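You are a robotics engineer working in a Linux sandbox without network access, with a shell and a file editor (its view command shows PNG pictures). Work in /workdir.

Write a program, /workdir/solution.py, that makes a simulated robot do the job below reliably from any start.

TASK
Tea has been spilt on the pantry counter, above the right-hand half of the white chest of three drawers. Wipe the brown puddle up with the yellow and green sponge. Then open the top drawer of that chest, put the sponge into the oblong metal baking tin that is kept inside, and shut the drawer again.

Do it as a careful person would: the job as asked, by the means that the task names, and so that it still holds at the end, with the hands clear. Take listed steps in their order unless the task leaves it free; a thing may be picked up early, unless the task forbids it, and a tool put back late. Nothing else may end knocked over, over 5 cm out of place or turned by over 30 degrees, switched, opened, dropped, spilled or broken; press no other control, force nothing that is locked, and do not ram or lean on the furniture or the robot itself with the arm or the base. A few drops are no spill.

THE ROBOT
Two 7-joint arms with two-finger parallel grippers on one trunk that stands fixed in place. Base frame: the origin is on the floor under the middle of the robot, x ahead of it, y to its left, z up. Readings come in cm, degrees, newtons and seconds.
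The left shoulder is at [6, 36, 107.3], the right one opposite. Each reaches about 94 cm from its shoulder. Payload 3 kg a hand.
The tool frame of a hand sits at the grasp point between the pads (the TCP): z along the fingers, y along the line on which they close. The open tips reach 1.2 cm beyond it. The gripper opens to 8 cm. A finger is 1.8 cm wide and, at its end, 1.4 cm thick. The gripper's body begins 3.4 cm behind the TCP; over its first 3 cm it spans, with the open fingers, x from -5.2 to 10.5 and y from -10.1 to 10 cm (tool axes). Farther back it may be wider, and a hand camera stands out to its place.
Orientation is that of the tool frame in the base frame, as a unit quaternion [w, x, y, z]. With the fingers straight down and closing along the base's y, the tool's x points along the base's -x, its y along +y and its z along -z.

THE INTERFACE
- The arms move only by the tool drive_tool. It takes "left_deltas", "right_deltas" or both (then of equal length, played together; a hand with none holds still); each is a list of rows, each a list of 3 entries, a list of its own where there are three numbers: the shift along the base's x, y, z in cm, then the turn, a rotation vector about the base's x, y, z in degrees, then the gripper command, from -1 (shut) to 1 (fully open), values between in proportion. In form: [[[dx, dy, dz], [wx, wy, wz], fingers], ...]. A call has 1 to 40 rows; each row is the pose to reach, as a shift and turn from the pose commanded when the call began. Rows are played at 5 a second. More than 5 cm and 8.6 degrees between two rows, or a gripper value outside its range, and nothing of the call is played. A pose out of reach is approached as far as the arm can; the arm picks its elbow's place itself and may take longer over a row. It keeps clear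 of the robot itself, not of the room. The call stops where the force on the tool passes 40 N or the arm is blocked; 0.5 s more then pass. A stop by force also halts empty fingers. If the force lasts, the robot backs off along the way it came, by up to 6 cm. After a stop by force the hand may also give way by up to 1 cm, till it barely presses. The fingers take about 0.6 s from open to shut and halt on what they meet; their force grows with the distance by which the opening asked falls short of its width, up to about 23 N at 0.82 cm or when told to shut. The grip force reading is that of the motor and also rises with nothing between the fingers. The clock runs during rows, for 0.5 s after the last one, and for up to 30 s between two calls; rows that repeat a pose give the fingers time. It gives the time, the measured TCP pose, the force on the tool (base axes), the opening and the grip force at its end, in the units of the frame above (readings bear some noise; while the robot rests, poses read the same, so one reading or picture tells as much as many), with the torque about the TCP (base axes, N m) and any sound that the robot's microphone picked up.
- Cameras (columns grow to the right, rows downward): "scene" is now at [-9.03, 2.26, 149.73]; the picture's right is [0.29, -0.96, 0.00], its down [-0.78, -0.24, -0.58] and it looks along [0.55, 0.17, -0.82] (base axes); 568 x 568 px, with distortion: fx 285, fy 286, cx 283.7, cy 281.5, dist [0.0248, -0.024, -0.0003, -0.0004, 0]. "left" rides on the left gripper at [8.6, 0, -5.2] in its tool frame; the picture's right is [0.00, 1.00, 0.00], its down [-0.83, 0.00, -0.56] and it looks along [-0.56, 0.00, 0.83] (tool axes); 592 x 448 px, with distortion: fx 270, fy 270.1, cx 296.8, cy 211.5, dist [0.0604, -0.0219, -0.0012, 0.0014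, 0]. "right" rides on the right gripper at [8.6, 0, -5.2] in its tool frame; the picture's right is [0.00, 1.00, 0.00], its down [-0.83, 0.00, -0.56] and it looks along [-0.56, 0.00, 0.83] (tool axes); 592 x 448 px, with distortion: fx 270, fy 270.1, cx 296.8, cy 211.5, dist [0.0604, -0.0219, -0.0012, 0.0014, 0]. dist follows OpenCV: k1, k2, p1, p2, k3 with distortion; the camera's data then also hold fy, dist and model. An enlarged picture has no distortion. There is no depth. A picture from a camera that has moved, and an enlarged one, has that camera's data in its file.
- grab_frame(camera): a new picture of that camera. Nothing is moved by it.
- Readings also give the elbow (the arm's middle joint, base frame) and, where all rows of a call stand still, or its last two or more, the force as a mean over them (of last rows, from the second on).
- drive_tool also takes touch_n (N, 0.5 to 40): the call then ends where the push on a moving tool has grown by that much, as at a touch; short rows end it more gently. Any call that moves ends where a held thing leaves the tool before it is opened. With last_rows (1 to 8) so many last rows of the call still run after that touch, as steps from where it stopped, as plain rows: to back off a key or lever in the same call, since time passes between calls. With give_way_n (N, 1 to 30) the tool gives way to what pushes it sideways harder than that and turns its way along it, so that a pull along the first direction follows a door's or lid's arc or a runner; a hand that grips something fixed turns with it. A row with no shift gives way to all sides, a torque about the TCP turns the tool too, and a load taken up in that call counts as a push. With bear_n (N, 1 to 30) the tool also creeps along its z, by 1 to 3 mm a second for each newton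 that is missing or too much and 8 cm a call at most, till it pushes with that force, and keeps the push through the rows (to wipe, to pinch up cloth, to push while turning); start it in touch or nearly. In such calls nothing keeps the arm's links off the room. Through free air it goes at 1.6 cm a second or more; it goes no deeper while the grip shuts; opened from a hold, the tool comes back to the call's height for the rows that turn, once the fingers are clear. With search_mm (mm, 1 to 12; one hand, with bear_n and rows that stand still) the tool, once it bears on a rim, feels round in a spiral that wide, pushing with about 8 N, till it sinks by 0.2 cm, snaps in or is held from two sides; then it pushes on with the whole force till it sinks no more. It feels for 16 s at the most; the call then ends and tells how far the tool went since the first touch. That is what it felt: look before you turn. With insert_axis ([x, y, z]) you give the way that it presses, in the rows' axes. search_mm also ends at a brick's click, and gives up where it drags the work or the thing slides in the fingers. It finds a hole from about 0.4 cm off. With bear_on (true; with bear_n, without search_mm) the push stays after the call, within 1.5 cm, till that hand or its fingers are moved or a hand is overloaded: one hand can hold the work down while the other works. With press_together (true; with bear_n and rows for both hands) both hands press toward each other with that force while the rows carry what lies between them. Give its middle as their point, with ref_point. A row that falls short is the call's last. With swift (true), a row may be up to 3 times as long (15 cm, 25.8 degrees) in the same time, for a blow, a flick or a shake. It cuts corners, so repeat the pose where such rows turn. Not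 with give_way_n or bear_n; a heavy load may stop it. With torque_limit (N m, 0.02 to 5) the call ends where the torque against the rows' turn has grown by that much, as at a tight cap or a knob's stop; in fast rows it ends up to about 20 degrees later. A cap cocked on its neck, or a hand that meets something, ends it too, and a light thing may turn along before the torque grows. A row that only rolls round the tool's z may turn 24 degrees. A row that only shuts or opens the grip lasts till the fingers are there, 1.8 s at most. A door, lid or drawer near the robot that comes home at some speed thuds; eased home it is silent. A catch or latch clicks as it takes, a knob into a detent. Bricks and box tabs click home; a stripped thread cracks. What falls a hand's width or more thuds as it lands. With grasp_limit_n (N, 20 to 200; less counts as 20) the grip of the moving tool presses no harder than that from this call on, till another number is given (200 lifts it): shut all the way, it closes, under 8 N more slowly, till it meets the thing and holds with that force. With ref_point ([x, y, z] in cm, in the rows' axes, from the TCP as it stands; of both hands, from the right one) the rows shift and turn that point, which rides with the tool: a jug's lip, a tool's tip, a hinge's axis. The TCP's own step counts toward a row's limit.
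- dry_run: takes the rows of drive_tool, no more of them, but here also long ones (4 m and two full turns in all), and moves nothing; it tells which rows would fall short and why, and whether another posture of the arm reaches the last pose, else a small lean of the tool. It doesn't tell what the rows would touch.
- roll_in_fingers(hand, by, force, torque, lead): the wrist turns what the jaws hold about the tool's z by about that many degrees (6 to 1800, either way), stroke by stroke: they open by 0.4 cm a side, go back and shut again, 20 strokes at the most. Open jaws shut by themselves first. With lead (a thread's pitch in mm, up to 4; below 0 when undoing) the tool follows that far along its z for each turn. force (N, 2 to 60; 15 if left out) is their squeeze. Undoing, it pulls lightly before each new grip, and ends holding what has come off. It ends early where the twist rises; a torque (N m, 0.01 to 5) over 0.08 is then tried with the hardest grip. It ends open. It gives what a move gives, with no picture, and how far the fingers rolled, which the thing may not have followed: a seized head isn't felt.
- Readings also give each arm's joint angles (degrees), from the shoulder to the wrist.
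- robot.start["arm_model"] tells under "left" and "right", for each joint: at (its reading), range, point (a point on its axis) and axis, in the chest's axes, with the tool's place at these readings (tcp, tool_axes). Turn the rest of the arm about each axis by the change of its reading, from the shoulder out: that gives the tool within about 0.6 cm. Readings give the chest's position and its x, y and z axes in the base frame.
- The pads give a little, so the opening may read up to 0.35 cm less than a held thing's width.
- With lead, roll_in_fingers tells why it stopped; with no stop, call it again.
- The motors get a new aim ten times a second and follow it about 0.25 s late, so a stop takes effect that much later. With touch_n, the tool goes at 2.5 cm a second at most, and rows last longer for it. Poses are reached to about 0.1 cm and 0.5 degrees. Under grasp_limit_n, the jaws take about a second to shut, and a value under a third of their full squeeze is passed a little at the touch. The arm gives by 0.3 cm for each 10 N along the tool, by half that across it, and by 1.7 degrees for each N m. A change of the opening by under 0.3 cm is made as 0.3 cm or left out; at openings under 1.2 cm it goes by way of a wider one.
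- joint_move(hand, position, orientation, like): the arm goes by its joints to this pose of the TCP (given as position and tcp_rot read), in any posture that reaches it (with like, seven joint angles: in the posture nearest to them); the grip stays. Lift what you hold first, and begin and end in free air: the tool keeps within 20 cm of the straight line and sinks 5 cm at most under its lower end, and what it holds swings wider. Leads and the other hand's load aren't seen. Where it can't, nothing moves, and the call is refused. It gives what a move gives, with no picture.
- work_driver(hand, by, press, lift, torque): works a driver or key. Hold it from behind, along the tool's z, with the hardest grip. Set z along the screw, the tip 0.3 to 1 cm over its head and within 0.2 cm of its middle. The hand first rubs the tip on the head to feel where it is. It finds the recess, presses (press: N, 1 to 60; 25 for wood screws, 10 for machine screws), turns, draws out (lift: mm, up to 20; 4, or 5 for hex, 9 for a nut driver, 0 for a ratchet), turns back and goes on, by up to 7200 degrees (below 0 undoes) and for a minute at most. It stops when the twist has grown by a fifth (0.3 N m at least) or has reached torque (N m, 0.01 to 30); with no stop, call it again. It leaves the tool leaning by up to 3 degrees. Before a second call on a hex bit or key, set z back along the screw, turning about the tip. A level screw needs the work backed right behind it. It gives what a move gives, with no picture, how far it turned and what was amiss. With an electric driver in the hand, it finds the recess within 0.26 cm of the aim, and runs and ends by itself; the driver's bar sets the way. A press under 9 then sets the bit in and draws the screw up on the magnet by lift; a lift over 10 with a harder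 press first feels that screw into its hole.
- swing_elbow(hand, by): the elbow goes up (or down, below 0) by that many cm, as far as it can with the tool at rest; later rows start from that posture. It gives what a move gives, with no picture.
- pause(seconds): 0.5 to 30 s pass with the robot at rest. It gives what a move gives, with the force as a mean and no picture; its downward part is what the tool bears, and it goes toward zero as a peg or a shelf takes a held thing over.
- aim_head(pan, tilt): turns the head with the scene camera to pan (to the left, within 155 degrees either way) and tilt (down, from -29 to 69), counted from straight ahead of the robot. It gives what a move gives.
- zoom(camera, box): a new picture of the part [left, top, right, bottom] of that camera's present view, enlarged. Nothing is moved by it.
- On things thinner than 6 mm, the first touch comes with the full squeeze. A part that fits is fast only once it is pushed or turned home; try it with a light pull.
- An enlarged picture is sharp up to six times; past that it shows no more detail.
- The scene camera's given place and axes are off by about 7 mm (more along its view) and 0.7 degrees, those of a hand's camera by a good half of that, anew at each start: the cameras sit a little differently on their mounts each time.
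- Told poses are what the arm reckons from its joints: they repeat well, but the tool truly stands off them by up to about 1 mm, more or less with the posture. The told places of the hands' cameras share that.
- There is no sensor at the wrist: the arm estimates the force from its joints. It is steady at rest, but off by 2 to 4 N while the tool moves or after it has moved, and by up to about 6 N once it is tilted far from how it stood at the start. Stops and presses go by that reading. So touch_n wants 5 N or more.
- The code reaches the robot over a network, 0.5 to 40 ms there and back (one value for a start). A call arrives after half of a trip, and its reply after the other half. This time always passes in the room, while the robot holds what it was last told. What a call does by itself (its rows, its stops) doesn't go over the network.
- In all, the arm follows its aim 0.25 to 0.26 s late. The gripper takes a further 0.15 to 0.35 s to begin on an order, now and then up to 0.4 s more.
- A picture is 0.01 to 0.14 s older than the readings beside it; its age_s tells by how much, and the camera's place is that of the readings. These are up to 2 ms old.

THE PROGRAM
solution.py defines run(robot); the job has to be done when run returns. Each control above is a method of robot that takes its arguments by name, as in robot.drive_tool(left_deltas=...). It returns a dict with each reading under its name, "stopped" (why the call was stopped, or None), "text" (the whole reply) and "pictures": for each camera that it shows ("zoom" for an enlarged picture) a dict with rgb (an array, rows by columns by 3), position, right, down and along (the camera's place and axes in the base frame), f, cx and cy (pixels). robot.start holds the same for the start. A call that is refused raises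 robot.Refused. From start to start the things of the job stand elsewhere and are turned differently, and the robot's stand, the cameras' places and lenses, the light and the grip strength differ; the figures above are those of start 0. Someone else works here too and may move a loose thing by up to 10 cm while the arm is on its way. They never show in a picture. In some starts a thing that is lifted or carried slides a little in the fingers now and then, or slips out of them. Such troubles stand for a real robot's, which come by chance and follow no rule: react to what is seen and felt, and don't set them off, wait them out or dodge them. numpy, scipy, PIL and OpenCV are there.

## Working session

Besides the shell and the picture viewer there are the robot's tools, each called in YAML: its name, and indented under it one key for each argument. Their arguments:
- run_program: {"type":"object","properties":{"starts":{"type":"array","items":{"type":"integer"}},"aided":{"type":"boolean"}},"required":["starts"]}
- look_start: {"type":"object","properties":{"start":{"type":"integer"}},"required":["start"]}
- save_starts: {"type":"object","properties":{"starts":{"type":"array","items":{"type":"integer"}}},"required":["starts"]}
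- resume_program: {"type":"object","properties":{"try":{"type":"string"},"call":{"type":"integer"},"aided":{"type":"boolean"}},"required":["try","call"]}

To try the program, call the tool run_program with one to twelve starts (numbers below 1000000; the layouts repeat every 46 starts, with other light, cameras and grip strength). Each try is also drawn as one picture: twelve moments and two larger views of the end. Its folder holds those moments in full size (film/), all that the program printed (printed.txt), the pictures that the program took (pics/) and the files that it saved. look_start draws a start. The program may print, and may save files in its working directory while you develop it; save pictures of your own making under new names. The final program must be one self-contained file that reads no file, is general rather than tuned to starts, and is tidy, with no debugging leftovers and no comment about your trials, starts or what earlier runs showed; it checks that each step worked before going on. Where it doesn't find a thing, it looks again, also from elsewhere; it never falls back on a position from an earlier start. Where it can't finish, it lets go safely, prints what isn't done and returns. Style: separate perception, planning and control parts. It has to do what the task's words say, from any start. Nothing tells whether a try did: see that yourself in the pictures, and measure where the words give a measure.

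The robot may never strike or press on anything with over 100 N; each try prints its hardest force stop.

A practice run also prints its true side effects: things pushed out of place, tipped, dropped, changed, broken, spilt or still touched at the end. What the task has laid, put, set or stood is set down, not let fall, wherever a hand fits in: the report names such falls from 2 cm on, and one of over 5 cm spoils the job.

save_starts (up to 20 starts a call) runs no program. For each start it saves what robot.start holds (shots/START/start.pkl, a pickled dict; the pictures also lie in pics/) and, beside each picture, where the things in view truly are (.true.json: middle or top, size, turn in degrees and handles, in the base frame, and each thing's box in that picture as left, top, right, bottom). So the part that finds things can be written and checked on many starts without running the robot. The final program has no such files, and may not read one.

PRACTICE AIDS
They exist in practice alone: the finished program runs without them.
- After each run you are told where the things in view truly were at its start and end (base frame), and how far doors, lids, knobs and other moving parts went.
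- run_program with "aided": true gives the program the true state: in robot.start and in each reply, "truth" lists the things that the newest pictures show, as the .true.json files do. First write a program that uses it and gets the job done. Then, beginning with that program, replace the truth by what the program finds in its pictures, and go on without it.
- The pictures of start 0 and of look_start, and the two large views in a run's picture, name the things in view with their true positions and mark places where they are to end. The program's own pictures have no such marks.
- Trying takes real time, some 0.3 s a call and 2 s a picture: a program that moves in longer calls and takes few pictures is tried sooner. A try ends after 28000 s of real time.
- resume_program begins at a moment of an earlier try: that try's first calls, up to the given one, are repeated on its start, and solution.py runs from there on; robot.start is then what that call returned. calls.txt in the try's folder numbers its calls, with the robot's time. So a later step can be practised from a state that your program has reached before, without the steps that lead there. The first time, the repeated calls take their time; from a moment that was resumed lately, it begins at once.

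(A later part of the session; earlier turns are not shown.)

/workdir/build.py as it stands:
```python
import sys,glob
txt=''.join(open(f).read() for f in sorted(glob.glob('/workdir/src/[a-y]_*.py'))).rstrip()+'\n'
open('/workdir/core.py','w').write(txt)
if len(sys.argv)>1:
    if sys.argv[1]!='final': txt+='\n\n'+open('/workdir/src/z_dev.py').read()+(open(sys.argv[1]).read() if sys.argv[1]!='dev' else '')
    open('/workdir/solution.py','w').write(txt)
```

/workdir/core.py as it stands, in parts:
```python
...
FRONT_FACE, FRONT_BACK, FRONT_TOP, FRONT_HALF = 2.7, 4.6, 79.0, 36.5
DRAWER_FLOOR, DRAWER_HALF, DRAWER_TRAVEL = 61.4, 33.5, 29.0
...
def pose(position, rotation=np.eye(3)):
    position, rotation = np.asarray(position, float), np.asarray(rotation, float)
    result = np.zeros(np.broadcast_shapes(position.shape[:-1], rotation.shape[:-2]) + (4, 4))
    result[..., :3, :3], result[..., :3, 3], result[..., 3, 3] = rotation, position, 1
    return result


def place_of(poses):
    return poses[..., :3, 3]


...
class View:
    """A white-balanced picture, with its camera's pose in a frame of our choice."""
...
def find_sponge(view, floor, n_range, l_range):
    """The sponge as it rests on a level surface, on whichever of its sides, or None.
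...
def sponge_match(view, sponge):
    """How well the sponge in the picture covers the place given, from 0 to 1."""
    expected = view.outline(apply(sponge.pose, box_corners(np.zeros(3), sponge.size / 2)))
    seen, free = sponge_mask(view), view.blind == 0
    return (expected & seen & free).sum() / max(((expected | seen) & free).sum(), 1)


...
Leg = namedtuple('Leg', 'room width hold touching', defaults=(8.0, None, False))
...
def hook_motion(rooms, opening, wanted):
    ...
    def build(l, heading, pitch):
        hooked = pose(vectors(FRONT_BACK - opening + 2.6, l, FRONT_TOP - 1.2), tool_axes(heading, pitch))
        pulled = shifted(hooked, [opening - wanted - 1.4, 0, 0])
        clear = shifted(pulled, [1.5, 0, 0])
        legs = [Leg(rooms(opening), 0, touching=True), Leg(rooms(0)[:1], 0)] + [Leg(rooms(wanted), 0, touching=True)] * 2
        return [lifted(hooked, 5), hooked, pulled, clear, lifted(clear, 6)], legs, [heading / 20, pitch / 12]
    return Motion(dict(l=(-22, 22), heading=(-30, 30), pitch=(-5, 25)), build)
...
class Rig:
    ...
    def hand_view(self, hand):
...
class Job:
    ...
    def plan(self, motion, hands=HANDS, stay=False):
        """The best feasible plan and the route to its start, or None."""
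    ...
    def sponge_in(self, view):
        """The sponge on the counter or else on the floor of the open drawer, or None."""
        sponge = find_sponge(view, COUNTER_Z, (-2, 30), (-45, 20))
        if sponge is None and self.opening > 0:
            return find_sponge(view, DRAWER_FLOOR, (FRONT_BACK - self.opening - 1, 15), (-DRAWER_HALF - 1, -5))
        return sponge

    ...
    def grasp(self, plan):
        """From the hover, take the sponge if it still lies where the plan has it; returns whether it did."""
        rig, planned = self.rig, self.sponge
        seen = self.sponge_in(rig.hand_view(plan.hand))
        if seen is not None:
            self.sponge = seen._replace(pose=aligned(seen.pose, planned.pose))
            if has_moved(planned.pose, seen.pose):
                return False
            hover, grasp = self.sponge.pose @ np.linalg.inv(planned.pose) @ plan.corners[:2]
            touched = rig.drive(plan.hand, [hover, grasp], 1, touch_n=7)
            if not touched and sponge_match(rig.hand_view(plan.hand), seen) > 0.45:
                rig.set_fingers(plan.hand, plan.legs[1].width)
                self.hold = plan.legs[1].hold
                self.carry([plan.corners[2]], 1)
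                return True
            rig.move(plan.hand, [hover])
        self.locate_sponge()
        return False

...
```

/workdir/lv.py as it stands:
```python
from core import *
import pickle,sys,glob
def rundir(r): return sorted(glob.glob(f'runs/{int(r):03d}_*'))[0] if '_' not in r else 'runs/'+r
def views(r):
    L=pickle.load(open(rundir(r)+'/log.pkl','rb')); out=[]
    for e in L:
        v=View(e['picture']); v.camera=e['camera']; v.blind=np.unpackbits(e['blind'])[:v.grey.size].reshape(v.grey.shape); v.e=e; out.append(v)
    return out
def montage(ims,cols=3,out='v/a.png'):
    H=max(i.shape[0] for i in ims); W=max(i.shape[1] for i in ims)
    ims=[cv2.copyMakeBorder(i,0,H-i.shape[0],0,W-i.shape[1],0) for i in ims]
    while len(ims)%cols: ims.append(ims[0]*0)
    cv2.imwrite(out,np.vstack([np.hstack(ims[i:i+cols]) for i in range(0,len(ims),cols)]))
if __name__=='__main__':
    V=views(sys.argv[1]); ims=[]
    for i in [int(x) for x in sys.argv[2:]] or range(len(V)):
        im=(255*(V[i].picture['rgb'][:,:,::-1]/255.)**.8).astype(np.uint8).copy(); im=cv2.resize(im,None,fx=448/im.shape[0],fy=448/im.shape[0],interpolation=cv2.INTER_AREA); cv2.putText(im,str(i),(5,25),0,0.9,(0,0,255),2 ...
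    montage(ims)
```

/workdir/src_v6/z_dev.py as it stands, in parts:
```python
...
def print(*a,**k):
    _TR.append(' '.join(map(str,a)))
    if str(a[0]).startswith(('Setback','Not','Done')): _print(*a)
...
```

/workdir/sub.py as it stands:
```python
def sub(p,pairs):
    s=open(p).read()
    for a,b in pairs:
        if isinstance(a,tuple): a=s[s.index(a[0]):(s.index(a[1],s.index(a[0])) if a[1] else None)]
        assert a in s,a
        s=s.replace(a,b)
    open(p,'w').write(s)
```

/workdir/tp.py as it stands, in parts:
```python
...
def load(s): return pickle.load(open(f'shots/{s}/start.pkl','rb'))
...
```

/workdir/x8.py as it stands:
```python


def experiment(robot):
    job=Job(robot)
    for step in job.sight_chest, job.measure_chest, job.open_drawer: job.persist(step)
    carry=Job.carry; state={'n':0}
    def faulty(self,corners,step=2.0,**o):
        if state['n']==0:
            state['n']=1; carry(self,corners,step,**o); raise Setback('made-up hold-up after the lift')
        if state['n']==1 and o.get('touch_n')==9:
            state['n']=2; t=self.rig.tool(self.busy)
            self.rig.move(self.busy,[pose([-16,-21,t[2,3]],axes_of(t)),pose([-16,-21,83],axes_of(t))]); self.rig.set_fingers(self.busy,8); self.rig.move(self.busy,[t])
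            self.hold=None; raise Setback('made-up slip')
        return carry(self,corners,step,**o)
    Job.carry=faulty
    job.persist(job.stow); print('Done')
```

View /workdir/v/a.png

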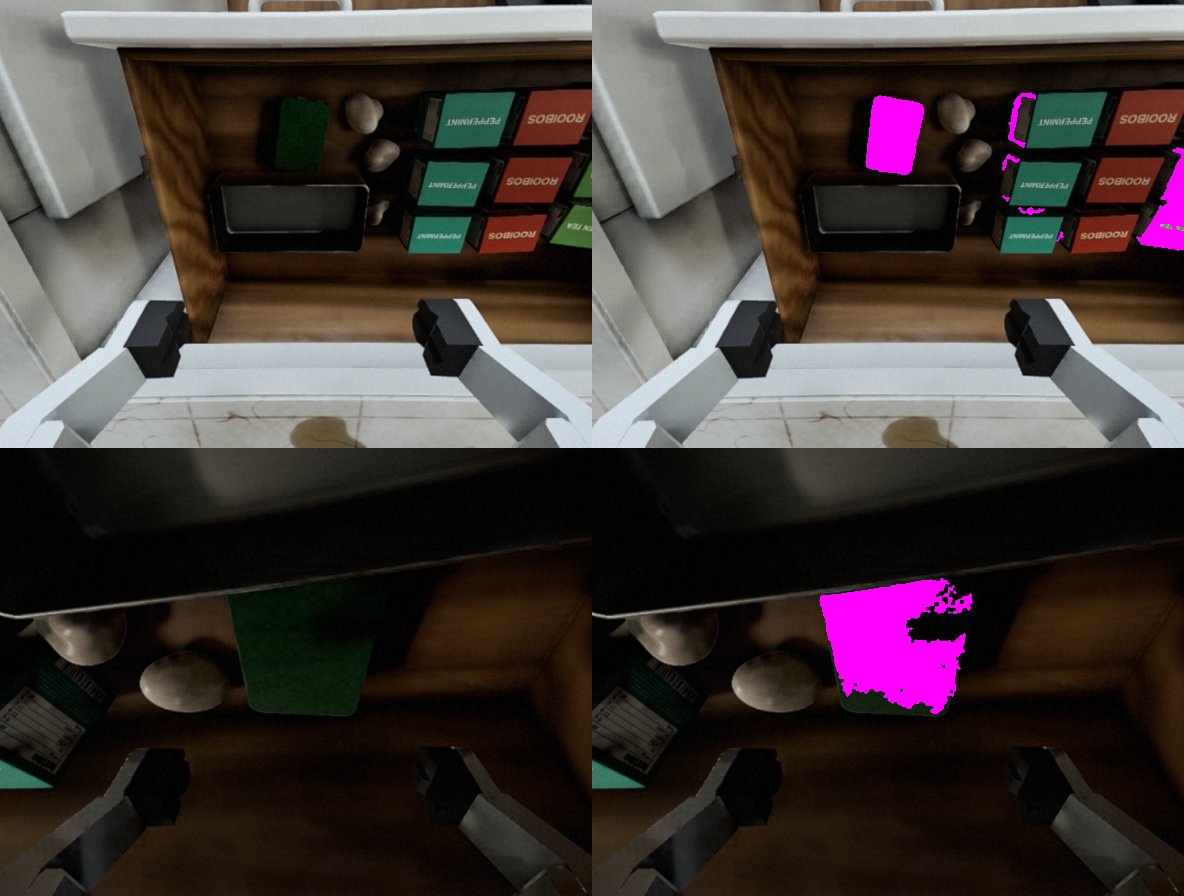

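```bash
cd /workdir && export OMP_NUM_THREADS=1 && cat > t1.py <<'E'
import pickle, numpy as np, cv2
from core import *
for run in '038_start921','038_start1114':
    L=pickle.load(open(f'runs/{run}/log.pkl','rb'))
    sp=None
    for i,e in enumerate(L):
        if not e['hand']: continue
        v=View(e['picture'],np.linalg.inv(e['base'])); v.blind=np.unpackbits(e['blind']).reshape(v.blind.shape)
        s=find_sponge(v,DRAWER_FLOOR,(FRONT_BACK-30,15),(-DRAWER_HALF-1,-5))
        if e['caller']=='grasp' and sp: print(run,i,'match',round(sponge_match(v,sp),2), s and place_of(s.pose).round(1), place_of(sp.pose).round(1))
        sp=s or sp
E
python3 t1.py; grep -n "plan .* take_sponge" runs/038_start1114/trace.txt | cut -c1-200; cat src/d_model.py src/e_search.py
```

```text
038_start921 17 match 0.43 None [-15.  -19.8  63. ]
038_start921 22 match 0.45 None [-14.9 -19.8  63. ]
038_start921 27 match 0.46 None [-15.  -19.8  63. ]
038_start921 32 match 0.51 None [-15.  -19.8  63. ]
038_start921 37 match 0.49 None [-15.  -19.8  63. ]
038_start921 42 match 0.52 None [-15.1 -19.8  63. ]
038_start921 47 match 0.46 None [-15.  -19.8  63. ]
038_start921 52 match 0.4 None [-15.  -19.8  63. ]
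038_start1114 17 match 0.75 None [-15.  -20.1  63. ]
038_start1114 18 match 0.16 None [-15.  -20.1  63. ]
038_start1114 23 match 0.74 None [-15.  -20.1  63. ]
038_start1114 28 match 0.73 [-15.9 -20.   63. ] [-14.9 -20.1  63. ]
038_start1114 29 match 0.21 None [-15.9 -20.   63. ]
038_start1114 34 match 0.76 [-16. -20.  63.] [-15.1 -20.2  63. ]
038_start1114 35 match 0.2 None [-16. -20.  63.]
038_start1114 40 match 0.74 [-16.  -20.1  63. ] [-15.  -20.1  63. ]
038_start1114 41 match 0.13 None [-16.  -20.1  63. ]
038_start1114 46 match 0.74 [-15.9 -20.   63. ] [-14.9 -20.1  63. ]
038_start1114 47 match 0.2 None [-15.9 -20.   63. ]
038_start1114 52 match 0.73 [-16.  -20.1  63. ] [-15.  -20.2  63. ]
038_start1114 53 match 0.83 None [-16.  -20.1  63. ]
41:plan right take_sponge 6.2 in 25s (5.9 -1.8 96.8|0.15 0.04 -0.99|11) (5.9 -1.8 89.8|0.15 0.04 -0.99|11) (5.9 -1.8 92.3|0.15 0.04 -0.99|11) (-7.6 -19.8 92.2|0.15 0.07 -0.99|-1) (-7.6 -19.8 75.1|0.15
68:plan right take_sponge 6.4 in 25s (7.2 -1.5 97.1|0.22 -0.01 -0.97|11) (7.2 -1.5 90.1|0.22 -0.01 -0.97|11) (7.2 -1.5 93.0|0.22 -0.01 -0.97|11) (-5.6 -17.5 92.7|0.18 0.09 -0.98|-1) (-5.6 -17.5 73.0|0
120:plan right take_sponge 18.5 in 29s (-12.4 -19.9 71.0|0.06 0.04 -1.00|-177) (-12.4 -19.9 64.0|0.06 0.04 -1.00|-177) (-12.4 -19.9 68.6|0.06 0.04 -1.00|-177) (-9.3 -18.5 92.3|-0.06 -0.01 -1.00|-1) (-
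121:plan left take_sponge 58.2 in 29s (-12.9 -20.0 71.1|-0.05 -0.06 -1.00|-177) (-12.9 -20.0 64.1|-0.05 -0.06 -1.00|-177) (-12.9 -20.0 67.4|-0.05 -0.06 -1.00|-177) (-8.0 -16.2 93.4|0.02 -0.33 -0.94|0)
155:plan right take_sponge 18.5 in 32s (-12.8 -20.0 70.7|0.03 0.07 -1.00|-177) (-12.8 -20.0 63.7|0.03 0.07 -1.00|-177) (-12.8 -20.0 69.8|0.03 0.07 -1.00|-177) (-10.3 -19.5 92.1|-0.04 0.02 -1.00|-0) (-
156:plan left take_sponge 31.3 in 29s (-11.9 -19.9 71.1|-0.01 -0.07 -1.00|-177) (-11.9 -19.9 64.1|-0.01 -0.07 -1.00|-177) (-11.9 -19.9 66.6|-0.01 -0.07 -1.00|-177) (-10.6 -13.5 92.5|0.01 -0.02 -1.00|-
186:plan right take_sponge 18.9 in 27s (-12.8 -20.1 70.8|0.04 0.07 -1.00|-178) (-12.8 -20.1 63.8|0.04 0.07 -1.00|-178) (-12.8 -20.1 67.7|0.04 0.07 -1.00|-178) (-8.2 -18.6 92.3|-0.04 0.06 -1.00|-0) (-8
187:plan left take_sponge 35.3 in 26s (-12.9 -20.1 71.1|-0.01 -0.07 -1.00|-178) (-12.9 -20.1 64.1|-0.01 -0.07 -1.00|-178) (-12.9 -20.1 69.1|-0.01 -0.07 -1.00|-178) (-8.2 -18.3 92.4|0.01 -0.01 -1.00|-0
221:plan right take_sponge 19.5 in 26s (-12.7 -20.0 71.0|0.05 0.05 -1.00|-177) (-12.7 -20.0 64.0|0.05 0.05 -1.00|-177) (-12.7 -20.0 67.5|0.05 0.05 -1.00|-177) (-7.7 -11.2 92.3|-0.05 0.00 -1.00|0) (-7.
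222:plan left take_sponge 39.4 in 26s (-13.5 -20.1 71.1|-0.02 -0.07 -1.00|-177) (-13.5 -20.1 64.1|-0.02 -0.07 -1.00|-177) (-13.5 -20.1 67.6|-0.02 -0.07 -1.00|-177) (-6.8 -18.1 92.4|0.03 -0.01 -1.00|-1
256:plan right take_sponge 21.4 in 26s (-12.6 -20.0 70.7|0.06 0.06 -1.00|-177) (-12.6 -20.0 63.7|0.06 0.06 -1.00|-177) (-12.6 -20.0 68.9|0.06 0.06 -1.00|-177) (-6.9 -19.5 92.2|-0.06 0.08 -1.00|-0) (-6
257:plan left take_sponge 36.8 in 26s (-12.9 -20.0 71.1|-0.02 -0.07 -1.00|-177) (-12.9 -20.0 64.1|-0.02 -0.07 -1.00|-177) (-12.9 -20.0 69.5|-0.02 -0.07 -1.00|-177) (-10.7 -11.6 92.7|-0.00 -0.05 -1.00|
291:plan right take_sponge 23.8 in 27s (-13.3 -20.0 70.6|0.02 0.09 -1.00|-178) (-13.3 -20.0 63.6|0.02 0.09 -1.00|-178) (-13.3 -20.0 67.5|0.02 0.09 -1.00|-178) (-10.8 -19.1 92.0|-0.02 -0.01 -1.00|-1) (
292:plan left take_sponge 35.5 in 27s (-13.2 -20.0 71.1|-0.04 -0.07 -1.00|-178) (-13.2 -20.0 64.1|-0.04 -0.07 -1.00|-178) (-13.2 -20.0 69.4|-0.04 -0.07 -1.00|-178) (-8.3 -17.2 92.6|0.03 -0.06 -1.00|-0
326:plan right take_sponge 20.6 in 28s (-11.8 -20.0 70.9|0.08 0.08 -0.99|-177) (-11.8 -20.0 63.9|0.08 0.08 -0.99|-177) (-11.8 -20.0 67.9|0.08 0.08 -0.99|-177) (-13.1 -19.0 92.2|-0.08 -0.01 -1.00|-1) (
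327:plan left take_sponge 39.6 in 27s (-12.8 -20.1 71.1|-0.00 -0.07 -1.00|-177) (-12.8 -20.1 64.1|-0.00 -0.07 -1.00|-177) (-12.8 -20.1 68.9|-0.00 -0.07 -1.00|-177) (-9.4 -17.6 92.4|0.00 -0.01 -1.00|-1
333:plan right take_sponge 15.4 in 27s (-12.8 -20.0 70.7|0.06 0.07 -1.00|-178) (-12.8 -20.0 63.7|0.06 0.07 -1.00|-178) (-12.8 -20.0 68.4|0.06 0.07 -1.00|-178) (-8.5 -16.9 92.1|-0.06 0.02 -1.00|0) (-8.
334:plan left take_sponge 61.8 in 26s (-14.0 -20.0 71.1|-0.06 -0.06 -1.00|-178) (-14.0 -20.0 64.1|-0.06 -0.06 -1.00|-178) (-14.0 -20.0 66.1|-0.06 -0.06 -1.00|-178) (-9.7 -15.4 93.1|-0.03 0.04 -1.00|-1
# ------------------------------------------------------------------------------------------------
# Planning: the robot's shape and the room to keep clear of
# ------------------------------------------------------------------------------------------------
Boxes = namedtuple('Boxes', 'frame middle half')
Leg = namedtuple('Leg', 'room width hold touching', defaults=(8.0, None, False))
Hold = namedtuple('Hold', 'pose size')

PLATFORM_FRONT = 16.0
FINGER_PARTS = 6
WRIST_RADIUS = 4.8
BULGE = 0.7


def boxes(spans, frame=np.eye(4)):
    spans = np.array(spans, float)
    return Boxes(frame, spans.mean(2), np.abs(spans[..., 1] - spans[..., 0]) / 2)


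def box_corners(middle, half):
    return middle + grid(*[(-1, 1)] * 3).reshape(8, 3) * half


def hand_boxes(width):
    """Fingers, palm, camera and, last, the axis of the wrist, in the tool's frame."""
    fingers = [[(-1, 1), (side * (width / 2 + inner), side * (width / 2 + outer)), depth]
               for inner, outer, depth in ((0, 1.4, (-0.4, 1.2)), (0, 2.1, (-1.2, -0.4)),
                                           (0, 2.6, (-4, -1.2)))
               for side in (1, -1)]
    return boxes(fingers + [[(-1.9, 1.9), (-10.2, 10.2), (-7, -3.6)],
                            [(-3, 3), (-10.2, 10.2), (-14.5, -7)],
                            [(-5.2, 0), (-2.2, 2.2), (-7.6, -3.9)],
                            [(0, 7), (-0.8, 0.8), (-10.5, -6.8)],
                            [(6.8, 10.6), (-1.7, 1.7), (-8.4, -4.2)],
                            [(0, 0), (0, 0), (-25, -15)]])


def pantry(base, opening=0.0, tin=None):
    """Everything that the arms keep out of, with the drawer drawn out by opening."""
    face, back = FRONT_FACE - opening, FRONT_BACK - opening
    wide, inside = (-FRONT_HALF, FRONT_HALF), (-DRAWER_HALF, DRAWER_HALF)
    furniture = [[(COUNTER_EDGE, 60), (-100, 50), (84.6, COUNTER_Z)],
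                 [(FRONT_BACK, 60), (-100, 50), (80, COUNTER_Z)],
                 [(-1, 60), (-100, 50), (0, 52)],
                 [(FRONT_FACE, 60), (-100, 50), (0, 59)],
                 [(FRONT_BACK, 60), (35, 50), (0, 85)],
                 [(FRONT_BACK, 60), (-100, -35), (0, 85)],
                 [(-200, 60), (-100, -39), (0, COUNTER_Z)]]
    drawer = [[(face, back), wide, (59, FRONT_TOP)],
              [(face, 45), inside, (59, DRAWER_FLOOR)],
              [(face, 45), (-4, DRAWER_HALF), (59, 68.7)],
              [(face, 45), (-11, -4), (59, 66.5)]]
    for side in 1, -1:
        drawer += [[(face, 45), (side * DRAWER_HALF, side * 35.2), (59, 78)],
                   [(-0.6 - opening, face), (side * 15.5, side * 25.1), (69.4, 71)]]
    walls = [[(45, 60), (-100, 50), (0, 250)],
             [(-4, 60), (47, 60), (0, 250)],
             [(-200, -75), (47, 60), (0, 250)],
             [(-200, 45), (-100, -62), (87, 250)]]
    clutter = [[(9, 33.2), (3.8, 39), (87, 93.3)],
               [(15, 22), (-15.4, -12.7), (92.5, 108.5)],
               [(19.8, 37), (-19, -9.5), (87, 112)],
               [(21.5, 35), (-22.7, -5.7), (87, 110)],
               [(21.5, 26), (-6, -2.5), (87, 92.5)],
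               [(15, 45), (-65, -33), (87, 116)],
               [(-100, 20), (-100, -49), (87, 130)]]
    trunk = [[(-20, PLATFORM_FRONT), (-50, 50), (69, 74)],
             [(-10, 10), (-10, 10), (0, 70)],
             [(-17, -5), (-6, 6), (70, 160)],
             [(-9, 14), (27, 45), (70, 100)],
             [(-9, 14), (-45, -27), (70, 100)]]
    room = [boxes(trunk, base), boxes(furniture + drawer + walls + clutter)]
    if tin is not None:
        long, short, tall = TIN[0] / 2, TIN[1] / 2, (0, TIN[2])
        room.append(boxes([span for side in (1, -1) for span in (
            [(side * (long - 0.6), side * long), (-short, short), tall],
            [(-long, long), (side * (short - TIN_WALL), side * short), tall])], tin))
    return room


def free_travel(base):
    """How far the drawer can come out before a corner of its front nears the robot's platform."""
    openings = np.arange(0, DRAWER_TRAVEL + 0.05, 0.1)
    front = grid(FRONT_FACE - openings, np.linspace(-FRONT_HALF, FRONT_HALF, 40), [0])[:, :, 0]
    x, y, _ = np.moveaxis(apply(np.linalg.inv(base), front), -1, 0)
    blocked = ((x < PLATFORM_FRONT + 0.4) & (np.abs(y) < 51)).any(1)
    return openings[~np.maximum.accumulate(blocked)].max(initial=0)


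def box_gaps(poses, parts, room, near=8.0):
    """Distance, up to near, of each part that rides on the poses from the room (separating axes)."""
    flat = poses.reshape(-1, 4, 4)
    gaps = np.full((len(flat), len(parts.middle)), near, np.float32)
    for frame, middle, half in room:
        local = (np.linalg.inv(frame) @ flat).astype(np.float32)
        axes = np.swapaxes(axes_of(local), 1, 2)
        centres = parts.middle.astype(np.float32) @ axes + place_of(local)[:, None]
        extents = parts.half.astype(np.float32) @ np.abs(axes)
        lowest, highest = (centres - extents).min((0, 1)), (centres + extents).max((0, 1))
        close = ((middle - half < highest + near) & (middle + half > lowest - near)).all(1)
        for box, size in zip(middle[close].astype(np.float32), half[close].astype(np.float32)):
            apart = np.abs(centres - box) - extents - size
            gap = np.maximum(np.maximum(apart[..., 0], apart[..., 1]), apart[..., 2])
            i, j = np.nonzero(gap < gaps)
            own, offset, reach = axes[i], centres[i, j] - box, parts.half[j]
            gap = np.maximum(gap[i, j], (np.abs(np.einsum('nij,nj->ni', own, offset)) - reach
                                         - np.abs(own) @ size).max(1))
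            for a, b, c in (0, 1, 2), (1, 2, 0), (2, 0, 1):
                across = np.abs(own[:, :, a])
                edge = (np.abs(offset[:, c, None] * own[:, :, b] - offset[:, b, None] * own[:, :, c])
                        - size[b] * np.abs(own[:, :, c]) - size[c] * np.abs(own[:, :, b])
                        - reach[:, [1, 2, 0]] * across[:, [2, 0, 1]]
                        - reach[:, [2, 0, 1]] * across[:, [1, 2, 0]])
                length = np.sqrt(np.maximum(1 - across ** 2, 0))
                gap = np.maximum(gap, np.where(length > 0.05, edge / (length + 1e-6), -99).max(1))
            gaps[i, j] = np.minimum(gaps[i, j], gap)
    return gaps.reshape(poses.shape[:-2] + (-1,))


def hand_gaps(poses, leg):
    """Clearance of each part of the hand and, last, of what it holds."""
    gaps = box_gaps(poses, hand_boxes(leg.width), leg.room)
    gaps[..., -1] -= WRIST_RADIUS
    load = np.full(gaps.shape[:-1] + (1,), np.inf)
    if leg.hold is not None:
        held = shifted(poses @ np.reshape(leg.hold.pose, (-1, 1, 4, 4)), [0, 0, 1.5 if leg.touching else -BULGE])
        load = box_gaps(held, Boxes(None, np.zeros((1, 3)), leg.hold.size[None] / 2), leg.room)
    elif leg.touching:
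        gaps[..., :FINGER_PARTS] = np.inf
    return np.concatenate([gaps, load.reshape(gaps.shape[:-1] + (1,))], -1)


def point_gaps(points, group):
    local = apply(np.linalg.inv(group.frame), points).astype(np.float32)
    gaps = np.full(points.shape[:-1], np.inf, np.float32)
    for middle, half in zip(group.middle.astype(np.float32), group.half.astype(np.float32)):
        outside = np.maximum(np.abs(local - middle) - half, 0)
        gaps = np.minimum(gaps, np.einsum('...i,...i', outside, outside))
    return np.sqrt(gaps)


class Arm:
    """Kinematics of one arm, and its shape as a set of spheres."""
    UPPER, LINKS = 4, 15

    def __init__(self, start, hand, base):
        model = start['arm_model'][hand]
        trunk = base @ pose(start['chest position'], np.transpose(start['chest axes']))
        self.hand = hand
        self.zero = np.array(model['at'])
        self.low, self.high = np.transpose(model['range'])
        self.points = apply(trunk, model['point'])
        self.axes = np.array(model['axis']) @ axes_of(trunk).T
        self.axes /= np.linalg.norm(self.axes, axis=1, keepdims=True)
        self.tool = trunk @ pose(model['tcp'], np.transpose(model['tool_axes']))
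        self.skew = np.cross(np.eye(3), self.axes[:, None])
        _, shoulder, upper, elbow, wrist = self.points[:5]
        mirror = 1 if hand == 'right' else -1
        along, aside = mirror * self.axes[4:6]
        spheres = [(0, shoulder + k * self.axes[1], 6.5) for k in (-6, 6)]
        spheres += [(2, shoulder + k * (upper - shoulder), 6.5) for k in (0.4, 0.7)]
        spheres += [(3, elbow + k * self.axes[3], 6.5) for k in (-5, 5)]
        spheres += [(4, wrist - back * along + out * aside, radius) for back, out, radius in (
            (31, 0, 6.5), (24, 0, 6.2), (18, 4.5, 5.5), (12, 7.5, 4.5), (6, 8, 4.5), (0, 7.5, 5.5))]
        spheres += [(5, wrist, 5.5)] + [(5, apply(self.tool, [0, 0, -h]), 5) for h in (25.3, 19.3)]
        spheres += [(6, apply(self.tool, centre), radius) for centre, radius in (
            ((0, -6.5, -9), 6.5), ((0, 6.5, -9), 6.5), ((8.6, 0, -6), 3), ((0, 0, -2), 5.5))]
        self.link, self.centres, self.radii = (np.array(column) for column in zip(*spheres))

    def chain(self, joints):
        angles = np.radians(joints - self.zero)[..., None, None]
        turns = np.eye(3) + np.sin(angles) * self.skew + (1 - np.cos(angles)) * (self.skew @ self.skew)
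        rotation, shift = np.eye(3), np.zeros(3)
        rotations, shifts = [], []
        for j, point in enumerate(self.points):
            shift = shift + rotation @ point
            rotation = rotation @ turns[..., j, :, :]
            shift = shift - rotation @ point
            rotations.append(rotation)
            shifts.append(shift)
        return np.stack(rotations, -3), np.stack(shifts, -2)

    def forward(self, joints):
        rotations, shifts = self.chain(joints)
        return pose(shifts[..., 6, :], rotations[..., 6, :, :]) @ self.tool

    def spheres(self, joints):
        rotations, shifts = self.chain(joints)
        return (np.einsum('...kij,kj->...ki', rotations[..., self.link, :, :], self.centres)
                + shifts[..., self.link, :])

    def inverse(self, targets, joints, rounds):
        """Postures near the given ones that reach the targets, and by how much each misses."""
        joints, miss = joints.copy(), np.zeros(len(joints))
        todo = np.arange(len(joints))
        for _ in range(rounds):
            rotations, shifts = self.chain(joints[todo])
            now = pose(shifts[:, 6], rotations[:, 6]) @ self.tool
            shift, spin = difference(now, targets[todo])
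            error = np.hstack([shift, 20 * np.radians(spin)])
            miss[todo] = np.abs(error).max(1)
            off = miss[todo] > 0.1
            todo = todo[off]
            if not len(todo):
                break
            axes = np.einsum('nkij,kj->nki', rotations[off], self.axes)
            points = np.einsum('nkij,kj->nki', rotations[off], self.points) + shifts[off]
            motion = np.concatenate([np.cross(axes, place_of(now[off])[:, None] - points), 20 * axes], 2)
            damped = np.swapaxes(motion, 1, 2) @ motion + 2 * np.eye(6)
            step = np.degrees(motion @ np.linalg.solve(damped, error[off, :, None]))[..., 0]
            step *= np.minimum(1, 25 / (np.abs(step).max(1, keepdims=True) + 1e-9))
            joints[todo] = np.clip(joints[todo] + step, self.low, self.high)
        return joints, miss

    def track(self, poses, seeds):
        """Postures along paths of poses, beginning near the seeds, and the worst miss of each path."""
        steps = [self.inverse(poses[:, 0], seeds, 40)]
        for k in range(1, poses.shape[1]):
            steps.append(self.inverse(poses[:, k], steps[-1][0], 6))
        postures, misses = zip(*steps)
        return np.stack(postures, 1), np.max(misses, 0)

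    def stretch(self, poses):
        """Least distance from shoulder to wrist that each pose takes."""
        x, y, z = np.moveaxis(np.einsum('...ji,...j->...i', axes_of(poses),
                                        self.points[1] - place_of(poses)), -1, 0)
        return np.hypot(np.hypot(x, y) - 8.8, z + 21)

    def gaps(self, joints, room, others):
        """Least clearance of the links from the room, the trunk, the other arm and each other."""
        centres = self.spheres(joints)
        trunk, *things = room
        links = slice(self.UPPER, self.LINKS)
        gaps = [point_gaps(centres[..., 2:self.LINKS, :], group) - self.radii[2:self.LINKS]
                for group in things]
        gaps.append(point_gaps(centres[..., links, :], trunk) - self.radii[links])
        for own, far, radii in ((slice(10, None), centres[..., None, :self.UPPER, :], self.radii[:self.UPPER]),
                                (slice(self.UPPER, None), others, self.radii)):
            apart = np.linalg.norm(centres[..., own, None, :] - far, axis=-1) - radii
            gaps.append(apart.min(-1) - self.radii[own])
        return np.concatenate(gaps, -1).min(-1)


# ------------------------------------------------------------------------------------------------
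# Planning: search for hand paths and arm postures
# ------------------------------------------------------------------------------------------------
# A motion is a family of hand paths: ranges of its parameters, and a function that turns arrays of
# them into the paths' corners, the legs between the corners and a list of demerits. The best path
# has the least sum of squared demerits; it is feasible if none of them passes LIMIT.
Motion = namedtuple('Motion', 'ranges build')
Plan = namedtuple('Plan', 'hand corners legs joints cost route', defaults=[None])

LIMIT = 8.0


def shortfall(value, wanted, least):
    """A demerit that is 0 from wanted on and rises, steeply at the end, to LIMIT at least."""
    lack = np.maximum(wanted - value, 0) / (wanted - least)
    return 2 * lack + (LIMIT - 2) * np.maximum(lack - 0.8, 0) / 0.2


def descend(rate, values, low, high, rounds):
    """Damped Gauss-Newton steps on many sets of values at once; returns them, the best first.

    rate gives the demerits of sets of values, and the values again with their postures made exact.
    """
    count, size = values.shape
    probe, span = 0.015, high - low
    dampings = np.array([3, 20, 100, 600, 4000, 1e12])[:, None, None, None] * np.eye(size)
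    for _ in range(rounds):
        inward = np.where(values + probe * span > high, -probe, probe)
        probes = values[:, None] + np.eye(size + 1, size, -1) * (inward * span)[:, None]
        demerits = rate(probes.reshape(-1, size))[0].reshape(count, size + 1, -1)
        slopes = (demerits[:, 1:] - demerits[:, :1]) / inward[..., None]
        downhill = -slopes @ demerits[:, 0, :, None]
        free = ~np.where(downhill[..., 0] > 0, values >= high, values <= low)[..., None]
        slopes, downhill = slopes * free, downhill * free
        steps = np.linalg.solve(slopes @ np.swapaxes(slopes, 1, 2) + dampings, downhill[None])[..., 0]
        demerits, trials = rate(np.clip(values + steps * span, low, high).reshape(-1, size))
        cost = (demerits ** 2).sum(1)
        best = cost.reshape(-1, count).argmin(0) * count + np.arange(count)
        values = trials[best[np.argsort(cost[best])]]
    return values


class Planner:
    """Finds the best path of a motion that an arm can follow with room to spare."""

    def __init__(self, arms):
        self.arms = arms
        self.random = np.random.default_rng(0)

    @staticmethod
    def trace(motion, values):
        corners, legs, demerits = motion.build(**dict(zip(motion.ranges, values.T)))
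        return np.stack(np.broadcast_arrays(*corners), 1), legs, demerits

    def rate(self, arm, motion, values, now=None, others=None):
        """Demerits of each path. With now, its values end in a posture near which the arm begins."""
        corners, legs, demerits = self.trace(motion, values)
        poses, ends = interpolate(corners, 2.5, 10)
        spans = [slice(first, last + 1) for first, last in zip(ends, ends[1:])]
        demerits.append(shortfall(-arm.stretch(poses).max(1), -65, -71.3))
        for span, leg in zip(spans, legs):
            gaps = hand_gaps(poses[:, span], leg).min(1).T
            demerits += [shortfall(gaps[:FINGER_PARTS].min(0), 0.8, -0.1), shortfall(gaps[-1], 1.2, -0.2),
                         *shortfall(gaps[FINGER_PARTS:-1], 1.8, 0.1)]
        if now is not None:
            track, miss = arm.track(poses, values[:, -7:])
            values = np.hstack([values[:, :-7], track[:, 0]])
            slack = np.minimum(track - arm.low, arm.high - track).min(1)
            demerits += [shortfall(arm.gaps(track[:, span], leg.room, others).min(1), 4, 0.3)
                         for span, leg in zip(spans, legs)]
            demerits += [*shortfall(slack.T, 22, 4), *(track[:, 0] - now).T / 150,
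                         shortfall(-miss, -0.15, -0.4).clip(0, 10 * LIMIT),
                         shortfall(-np.abs(np.diff(track, axis=1)).max((1, 2)), -12, -30)]
        return np.stack(np.broadcast_arrays(*demerits), 1), values

    def plan_for(self, hand, motion, now, others, stay=False):
        """The best plan for one hand, or None; with stay, it starts from the present posture."""
        arm = self.arms[hand]
        rate_hand = partial(self.rate, arm, motion)
        rate_arm = partial(rate_hand, now=now, others=others)

        def best(rate, values, count):
            demerits, values = rate(values)
            return values[np.argsort((demerits.clip(-LIMIT, 2 * LIMIT) ** 2).sum(1))[:count]]
        low, high = np.transpose(list(motion.ranges.values())).astype(float)
        effort = max(len(low), 8)
        values = best(rate_hand, self.random.uniform(low, high, (10 * effort ** 2, len(low))), 4 * effort)
        values = descend(rate_hand, values, low, high, len(low) // 2)
        seeds = 0.7 * self.random.uniform(arm.low, arm.high, (10 * len(values), 7)) + 0.3 * now
        seeds[::1 if stay else 10] = now
        values = best(rate_arm, np.hstack([np.repeat(values, 10, 0), seeds])[::10 if stay else 1], effort)
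        low, high = np.r_[low, now if stay else arm.low], np.r_[high, now if stay else arm.high]
        for count, rounds in (effort, 4), (effort // 3 + 1, 5):
            values = descend(rate_arm, values[:count], low, high, rounds)
        demerits, values = rate_arm(values[:1])
        corners, legs, _ = self.trace(motion, values)
        feasible = np.abs(demerits).max() <= LIMIT
        return Plan(hand, corners[0], legs, values[0, -7:], (demerits ** 2).sum()) if feasible else None

    def route(self, hand, start, goal, leg, others):
        """Postures that lead through free air from start to goal, or None."""
        arm = self.arms[hand]

        def clearance(joints):
            return np.minimum(arm.gaps(joints, leg.room, others), hand_gaps(arm.forward(joints), leg).min(-1))

        at_start, at_goal = clearance(np.array([start, goal]))

        def free(a, b):
            line = np.linspace(a, b, 40, axis=-2)
            wanted = np.minimum(at_start - 0.3 + np.abs(line - start).max(-1) / 15,
                                at_goal - 0.3 + np.abs(line - goal).max(-1) / 15)
            return (clearance(line) > np.minimum(wanted, 2.5)).all(-1)

        if free(start, goal):
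            return [goal]
        for spread in 15, 30, 50:
            vias = np.linspace(start, goal, 1200) + self.random.normal(0, spread, (1200, 7))
            vias = np.clip(vias, arm.low + 5, arm.high - 5)
            vias = vias[clearance(vias) > 3]
            detour = np.linalg.norm(vias - start, axis=1) + np.linalg.norm(vias - goal, axis=1)
            vias = vias[np.argsort(detour)[:400]]
            first, last = free(start, vias), free(vias, goal)
            if (first & last).any():
                return [vias[first & last][0], goal]
            if first.any() and last.any():
                pairs = np.array(list(product(vias[first][:20], vias[last][:20])))
                pairs = pairs[free(pairs[:, 0], pairs[:, 1])]
                if len(pairs):
                    return [*pairs[np.abs(pairs[:, 0] - pairs[:, 1]).sum(1).argmin()], goal]
        return None
```

```bash
cd /workdir && export OMP_NUM_THREADS=1 && cat > e.py <<'E'
from sub import sub
sub('src/h_job.py',[
('''        """From the hover, take the sponge if it still lies where the plan has it; returns whether it did."""
        rig, planned = self.rig, self.sponge
        seen = self.sponge_in(rig.hand_view(plan.hand))
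''','''        """From the hover, take the sponge if it still lies where the plan has it; returns whether it did.

        Down in the drawer the hand shades it too much for a close look; there the grip has to tell.
        """
        rig, planned = self.rig, self.sponge
        shaded = planned.pose[2, 3] < FRONT_TOP
        seen = planned if shaded else self.sponge_in(rig.hand_view(plan.hand))
'''),
('''            if not touched and sponge_match(rig.hand_view(plan.hand), seen) > 0.45:
''','''            if not touched and (shaded or sponge_match(rig.hand_view(plan.hand), seen) > 0.45):
''')])
sub('src/f_motions.py',[
('''        legs = [Leg(rooms(opening), 0, touching=True), Leg(rooms(0)[:1], 0)] + [Leg(rooms(wanted), 0, touching=True)] * 2
''','''        before, after = (Leg(rooms(gap), 0, touching=True) for gap in (opening, wanted))
        legs = [before, Leg(rooms(0)[:1], 0), after, after]
''')])
E
python3 e.py && python3 build.py x8.py && awk 'length>120' core.py
```

```text
(no output)
```

run_program:
  starts: [1114,921]
  aided: true

```text
start 1114: the program ran to its end; ended at 296 s after 113 calls; force stops 0; side effects: none; picture: runs/039_start1114/film.png
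truly, at the start (base frame, cm): sponge middle [66.0, 14.5, 89.1]; top pantry drawer middle [71.0, 21.7, 67.0], slid to 0.0 (shut 0.0, open 29.6); loaf pan middle [92.9, 12.6, 64.4], turned -135.0 degrees; black tea box middle [54.4, 38.1, 90.3], turned -130.0 degrees; wooden tray middle [59.5, 40.5, 90.4], turned -135.0 degrees; lemon tea box middle [62.0, 45.8, 90.3], turned -133.0 degrees; chai tea box middle [47.7, 44.8, 90.3], turned -136.0 degrees; kettle switch middle [79.3, 23.6, 91.3], turned to 0.0 degrees (shut 0.0, open 14.0); mint tea box middle [55.3, 52.5, 90.3], turned -139.0 degrees; kettle plug middle [88.4, 44.6, 103.0], turned -45.0 degrees; kettle lid middle [89.8, 20.5, 109.0], turned to -0.0 degrees (shut 0.0, open 82.0); kettle middle [87.8, 18.5, 98.9], turned -135.0 degrees; kettle cord middle [91.4, 31.2, 89.7]; kettle base middle [90.0, 20.7, 88.6], turned -135.0 degrees
truly, at the end (base frame, cm): sponge middle [73.3, -6.8, 63.4]; top pantry drawer middle [51.5, 2.3, 67.0], slid to 27.52 (shut 0.0, open 29.6); loaf pan middle [73.4, -6.9, 64.4], turned -135.0 degrees; chai tea box middle [47.7, 44.8, 90.3], turned -136.0 degrees; black tea box middle [54.4, 38.1, 90.3], turned -130.0 degrees; garlic bulb middle [56.0, -9.6, 62.5], turned -56.0 degrees; mint tea box middle [55.3, 52.5, 90.3], turned -139.0 degrees; garlic bulb middle [58.5, -2.9, 62.8], turned -33.0 degrees; wooden tray middle [59.5, 40.5, 90.4], turned -135.0 degrees; lemon tea box middle [62.0, 45.8, 90.3], turned -133.0 degrees; peppermint box middle [48.8, -1.2, 64.9], turned -45.0 degrees; garlic bulb middle [64.1, 3.0, 62.9], turned -48.0 degrees; peppermint box middle [54.5, 4.1, 64.9], turned -48.0 degrees; peppermint box middle [59.9, 9.4, 64.9], turned -45.0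 degrees; kettle switch middle [79.3, 23.6, 91.3], turned to 0.0 degrees (shut 0.0, open 14.0); kettle middle [87.8, 18.5, 98.9], turned -135.0 degrees
truly, parts that move: top pantry drawer slides from 0 (shut) to 296 (open) mm: 0 at the start, 0 to 275.2 on the way, 275.2 at the end; kettle switch turns from 0 (shut) to 14 (open) degrees: 0 at the start, 0 to 0 on the way, 0 at the end; kettle lid turns from 0 (shut) to 82 (open) degrees: -0 at the start, -0 to -0 on the way, -0 at the end; microwave timer dial turns from 0 (shut) to 180 (open) degrees: 0 at the start, 0 to 0 on the way, 0 at the end; microwave start button slides from 0 (shut) to 3 (open) mm: -0 at the start, -0 to -0 on the way, -0 at the end; microwave stop button slides from 0 (shut) to 3 (open) mm: -0 at the start, -0 to -0 on the way, -0 at the end; microwave door turns from 0 (shut) to 95 (open) degrees: 0 at the start, 0 to 0 on the way, 0 at the end; rice cooker cook button slides from 0 (shut) to 3 (open) mm: -0 at the start, -0 to -0 on the way, -0 at the end
Setback: made-up hold-up after the lift.
Setback: made-up slip.
Done

start 921: the program ran to its end; ended at 293 s after 118 calls; force stops 0; side effects: none; picture: runs/039_start921/film.png
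truly, at the start (base frame, cm): sponge middle [57.6, -66.2, 89.1]; top pantry drawer middle [65.5, -59.9, 67.0], slid to 0.0 (shut 0.0, open 29.6); loaf pan middle [74.5, -81.9, 64.4], turned 180.0 degrees; chai tea box middle [65.4, -27.0, 90.3], turned 179.0 degrees; black tea box middle [65.4, -36.5, 90.3], turned -175.0 degrees
truly, at the end (base frame, cm): sponge middle [46.1, -78.3, 63.4]; top pantry drawer middle [36.6, -59.9, 67.0], slid to 28.95 (shut 0.0, open 29.6); loaf pan middle [45.7, -81.8, 64.4], turned 179.0 degrees; garlic bulb middle [31.4, -71.4, 62.5], turned -101.0 degrees; garlic bulb middle [37.8, -68.4, 62.8], turned -78.0 degrees; garlic bulb middle [45.9, -68.2, 62.9], turned -93.0 degrees; peppermint box middle [32.2, -60.3, 64.9], turned -90.0 degrees; peppermint box middle [40.0, -60.7, 64.9], turned -93.0 degrees; peppermint box middle [47.6, -60.7, 64.9], turned -90.0 degrees; microwave door middle [20.5, -118.8, 98.7], turned to 0.0 degrees (shut 0.0, open 95.0); kettle switch middle [72.7, -64.4, 91.3], turned to 0.0 degrees (shut 0.0, open 14.0); kettle middle [75.1, -74.0, 98.9], turned 180.0 degrees; rooibos box middle [32.1, -51.2, 64.9], turned -89.0 degrees; rooibos box middle [39.6, -51.1, 64.9], turned -91.0 degrees; rooibos box middle [47.5, -50.9, 64.9], turned -87.0 degrees; kettle base middle [78.3, -74.0, 88.6], turned 180.0 degrees
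truly, parts that move: top pantry drawer slides from 0 (shut) to 296 (open) mm: 0 at the start, 0 to 289.5 on the way, 289.5 at the end; kettle switch turns from 0 (shut) to 14 (open) degrees: 0 at the start, 0 to 0 on the way, 0 at the end; kettle lid turns from 0 (shut) to 82 (open) degrees: -0 at the start, -0 to -0 on the way, -0 at the end; rice cooker cook button slides from 0 (shut) to 3 (open) mm: -0 at the start, -0 to -0 on the way, -0 at the end; toaster browning dial turns from 0 (shut) to 250 (open) degrees: 100 at the start, 100 to 100 on the way, 100 at the end; rice cooker stop button slides from 0 (shut) to 3 (open) mm: -0 at the start, -0 to -0 on the way, -0 at the end; middle pantry drawer slides from 0 (shut) to 296 (open) mm: 0 at the start, 0 to 0 on the way, 0 at the end; baking cupboard door turns from 0 (shut) to 105 (open) degrees: 0 at the start, 0 to 0 on the way, 0 at the end
Setback: made-up hold-up after the lift.
Setback: made-up slip.
Done
```

```bash
cd /workdir && cp -r src src_v7 && python3 build.py dev && ls runs | awk -F'_start' '{print $1":"$2"("$2%46")"}' | tr '\n' ' '; cat tv.py
```

```text
002:1(1) 004:2(2) 005:2(2) 006:16(16) 007:16(16) 008:4(4) 008:5(5) 009:2(2) 010:2(2) 011:5(5) 012:3(3) 013:5(5) 014:3(3) 014:5(5) 015:3(3) 015:5(5) 016:5(5) 017:0(0) 017:1(1) 017:2(2) 017:3(3) 017:4(4) 017:6(6) 017:7(7) 017:8(8) 018:6(6) 019:6(6) 020:13(13) 020:4(4) 020:6(6) 020:7(7) 021:10(10) 021:11(11) 021:12(12) 021:13(13) 021:14(14) 021:15(15) 021:19(19) 021:20(20) 021:24(24) 021:9(9) 022:10(10) 023:13(13) 023:14(14) 023:19(19) 023:28(28) 023:29(29) 023:4(4) 024:17(17) 024:18(18) 024:21(21) 024:22(22) 024:23(23) 024:5(5) 024:65(19) 024:75(29) 025:16(16) 025:25(25) 025:26(26) 025:27(27) 025:30(30) 025:31(31) 025:32(32) 025:33(33) 026:146(8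) 026:239(9) 026:330(8) 026:421(7) 026:513(7) 026:611(13) 027:611(13) 028:0(0) 028:10(10) 029:3(3) 030:611(13) 031:3(3) 032:146(8) 032:239(9) 032:330(8) 032:421(7) 032:513(7) 032:611(13) 033:611(13) 034:611(13) 035:146(8) 035:657(13) 035:709(19) 035:756(20) 035:782(0) 035:832(4) 036:657(13) 036:709(19) 036:756(20) 036:782(0) 036:832(4) 037:1015(3) 037:1065(7) 037:1114(10) 037:1164(14) 037:1225(29) 037:1248(6) 037:1312(24) 037:1362(28) 037:1401(21) 037:1449(23) 037:921(1) 037:968(2) 038:1114(10) 038:921(1) 039:1114(10) 039:921(1) from lv import *
import re
ims=[]
for d in sorted(sum([glob.glob('runs/%s_*'%a) for a in sys.argv[1:]],[])):
    V=views(d[5:]); v=V[-1]; tr=open(d+'/trace.txt').read()
    g=level_grid((2,21),(-27,-8),COUNTER_Z,0.11)[::-1,::-1]
    im=v.sample(v.rgb[:,:,::-1],g); im=im/np.median(im.reshape(-1,3),0)
    im=np.clip((im-1)*2.2*200+200,0,255).astype(np.uint8).copy(); cv2.putText(im,d[14:],(3,165),0,0.5,(0,0,255),1); ims.append(im)
    m=re.findall(r'tin \((\S+) (\S+)',tr)
    n,l=map(float,m[-1]) if m else (0,-20); v=V[-2]
    g=level_grid((n-14,n+14),(l-14,l+14),66,0.162)[::-1,::-1]
    ims.append((255*np.clip(v.sample(v.rgb[:,:,::-1],g)*1.6,0,1)**.6).astype(np.uint8))
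    print(d[14:],'costs',re.findall(r'plan (\w)\w+ (?:take_sponge|draw_tin|free_sponge|drag_sponge) (\S+)',tr).__repr__().replace("'",'').replace(', ',' '),'open',[round(float(x),1) for x in re.findall(r'opening ([-\d.e]+)',tr)])
montage(ims,8)
```

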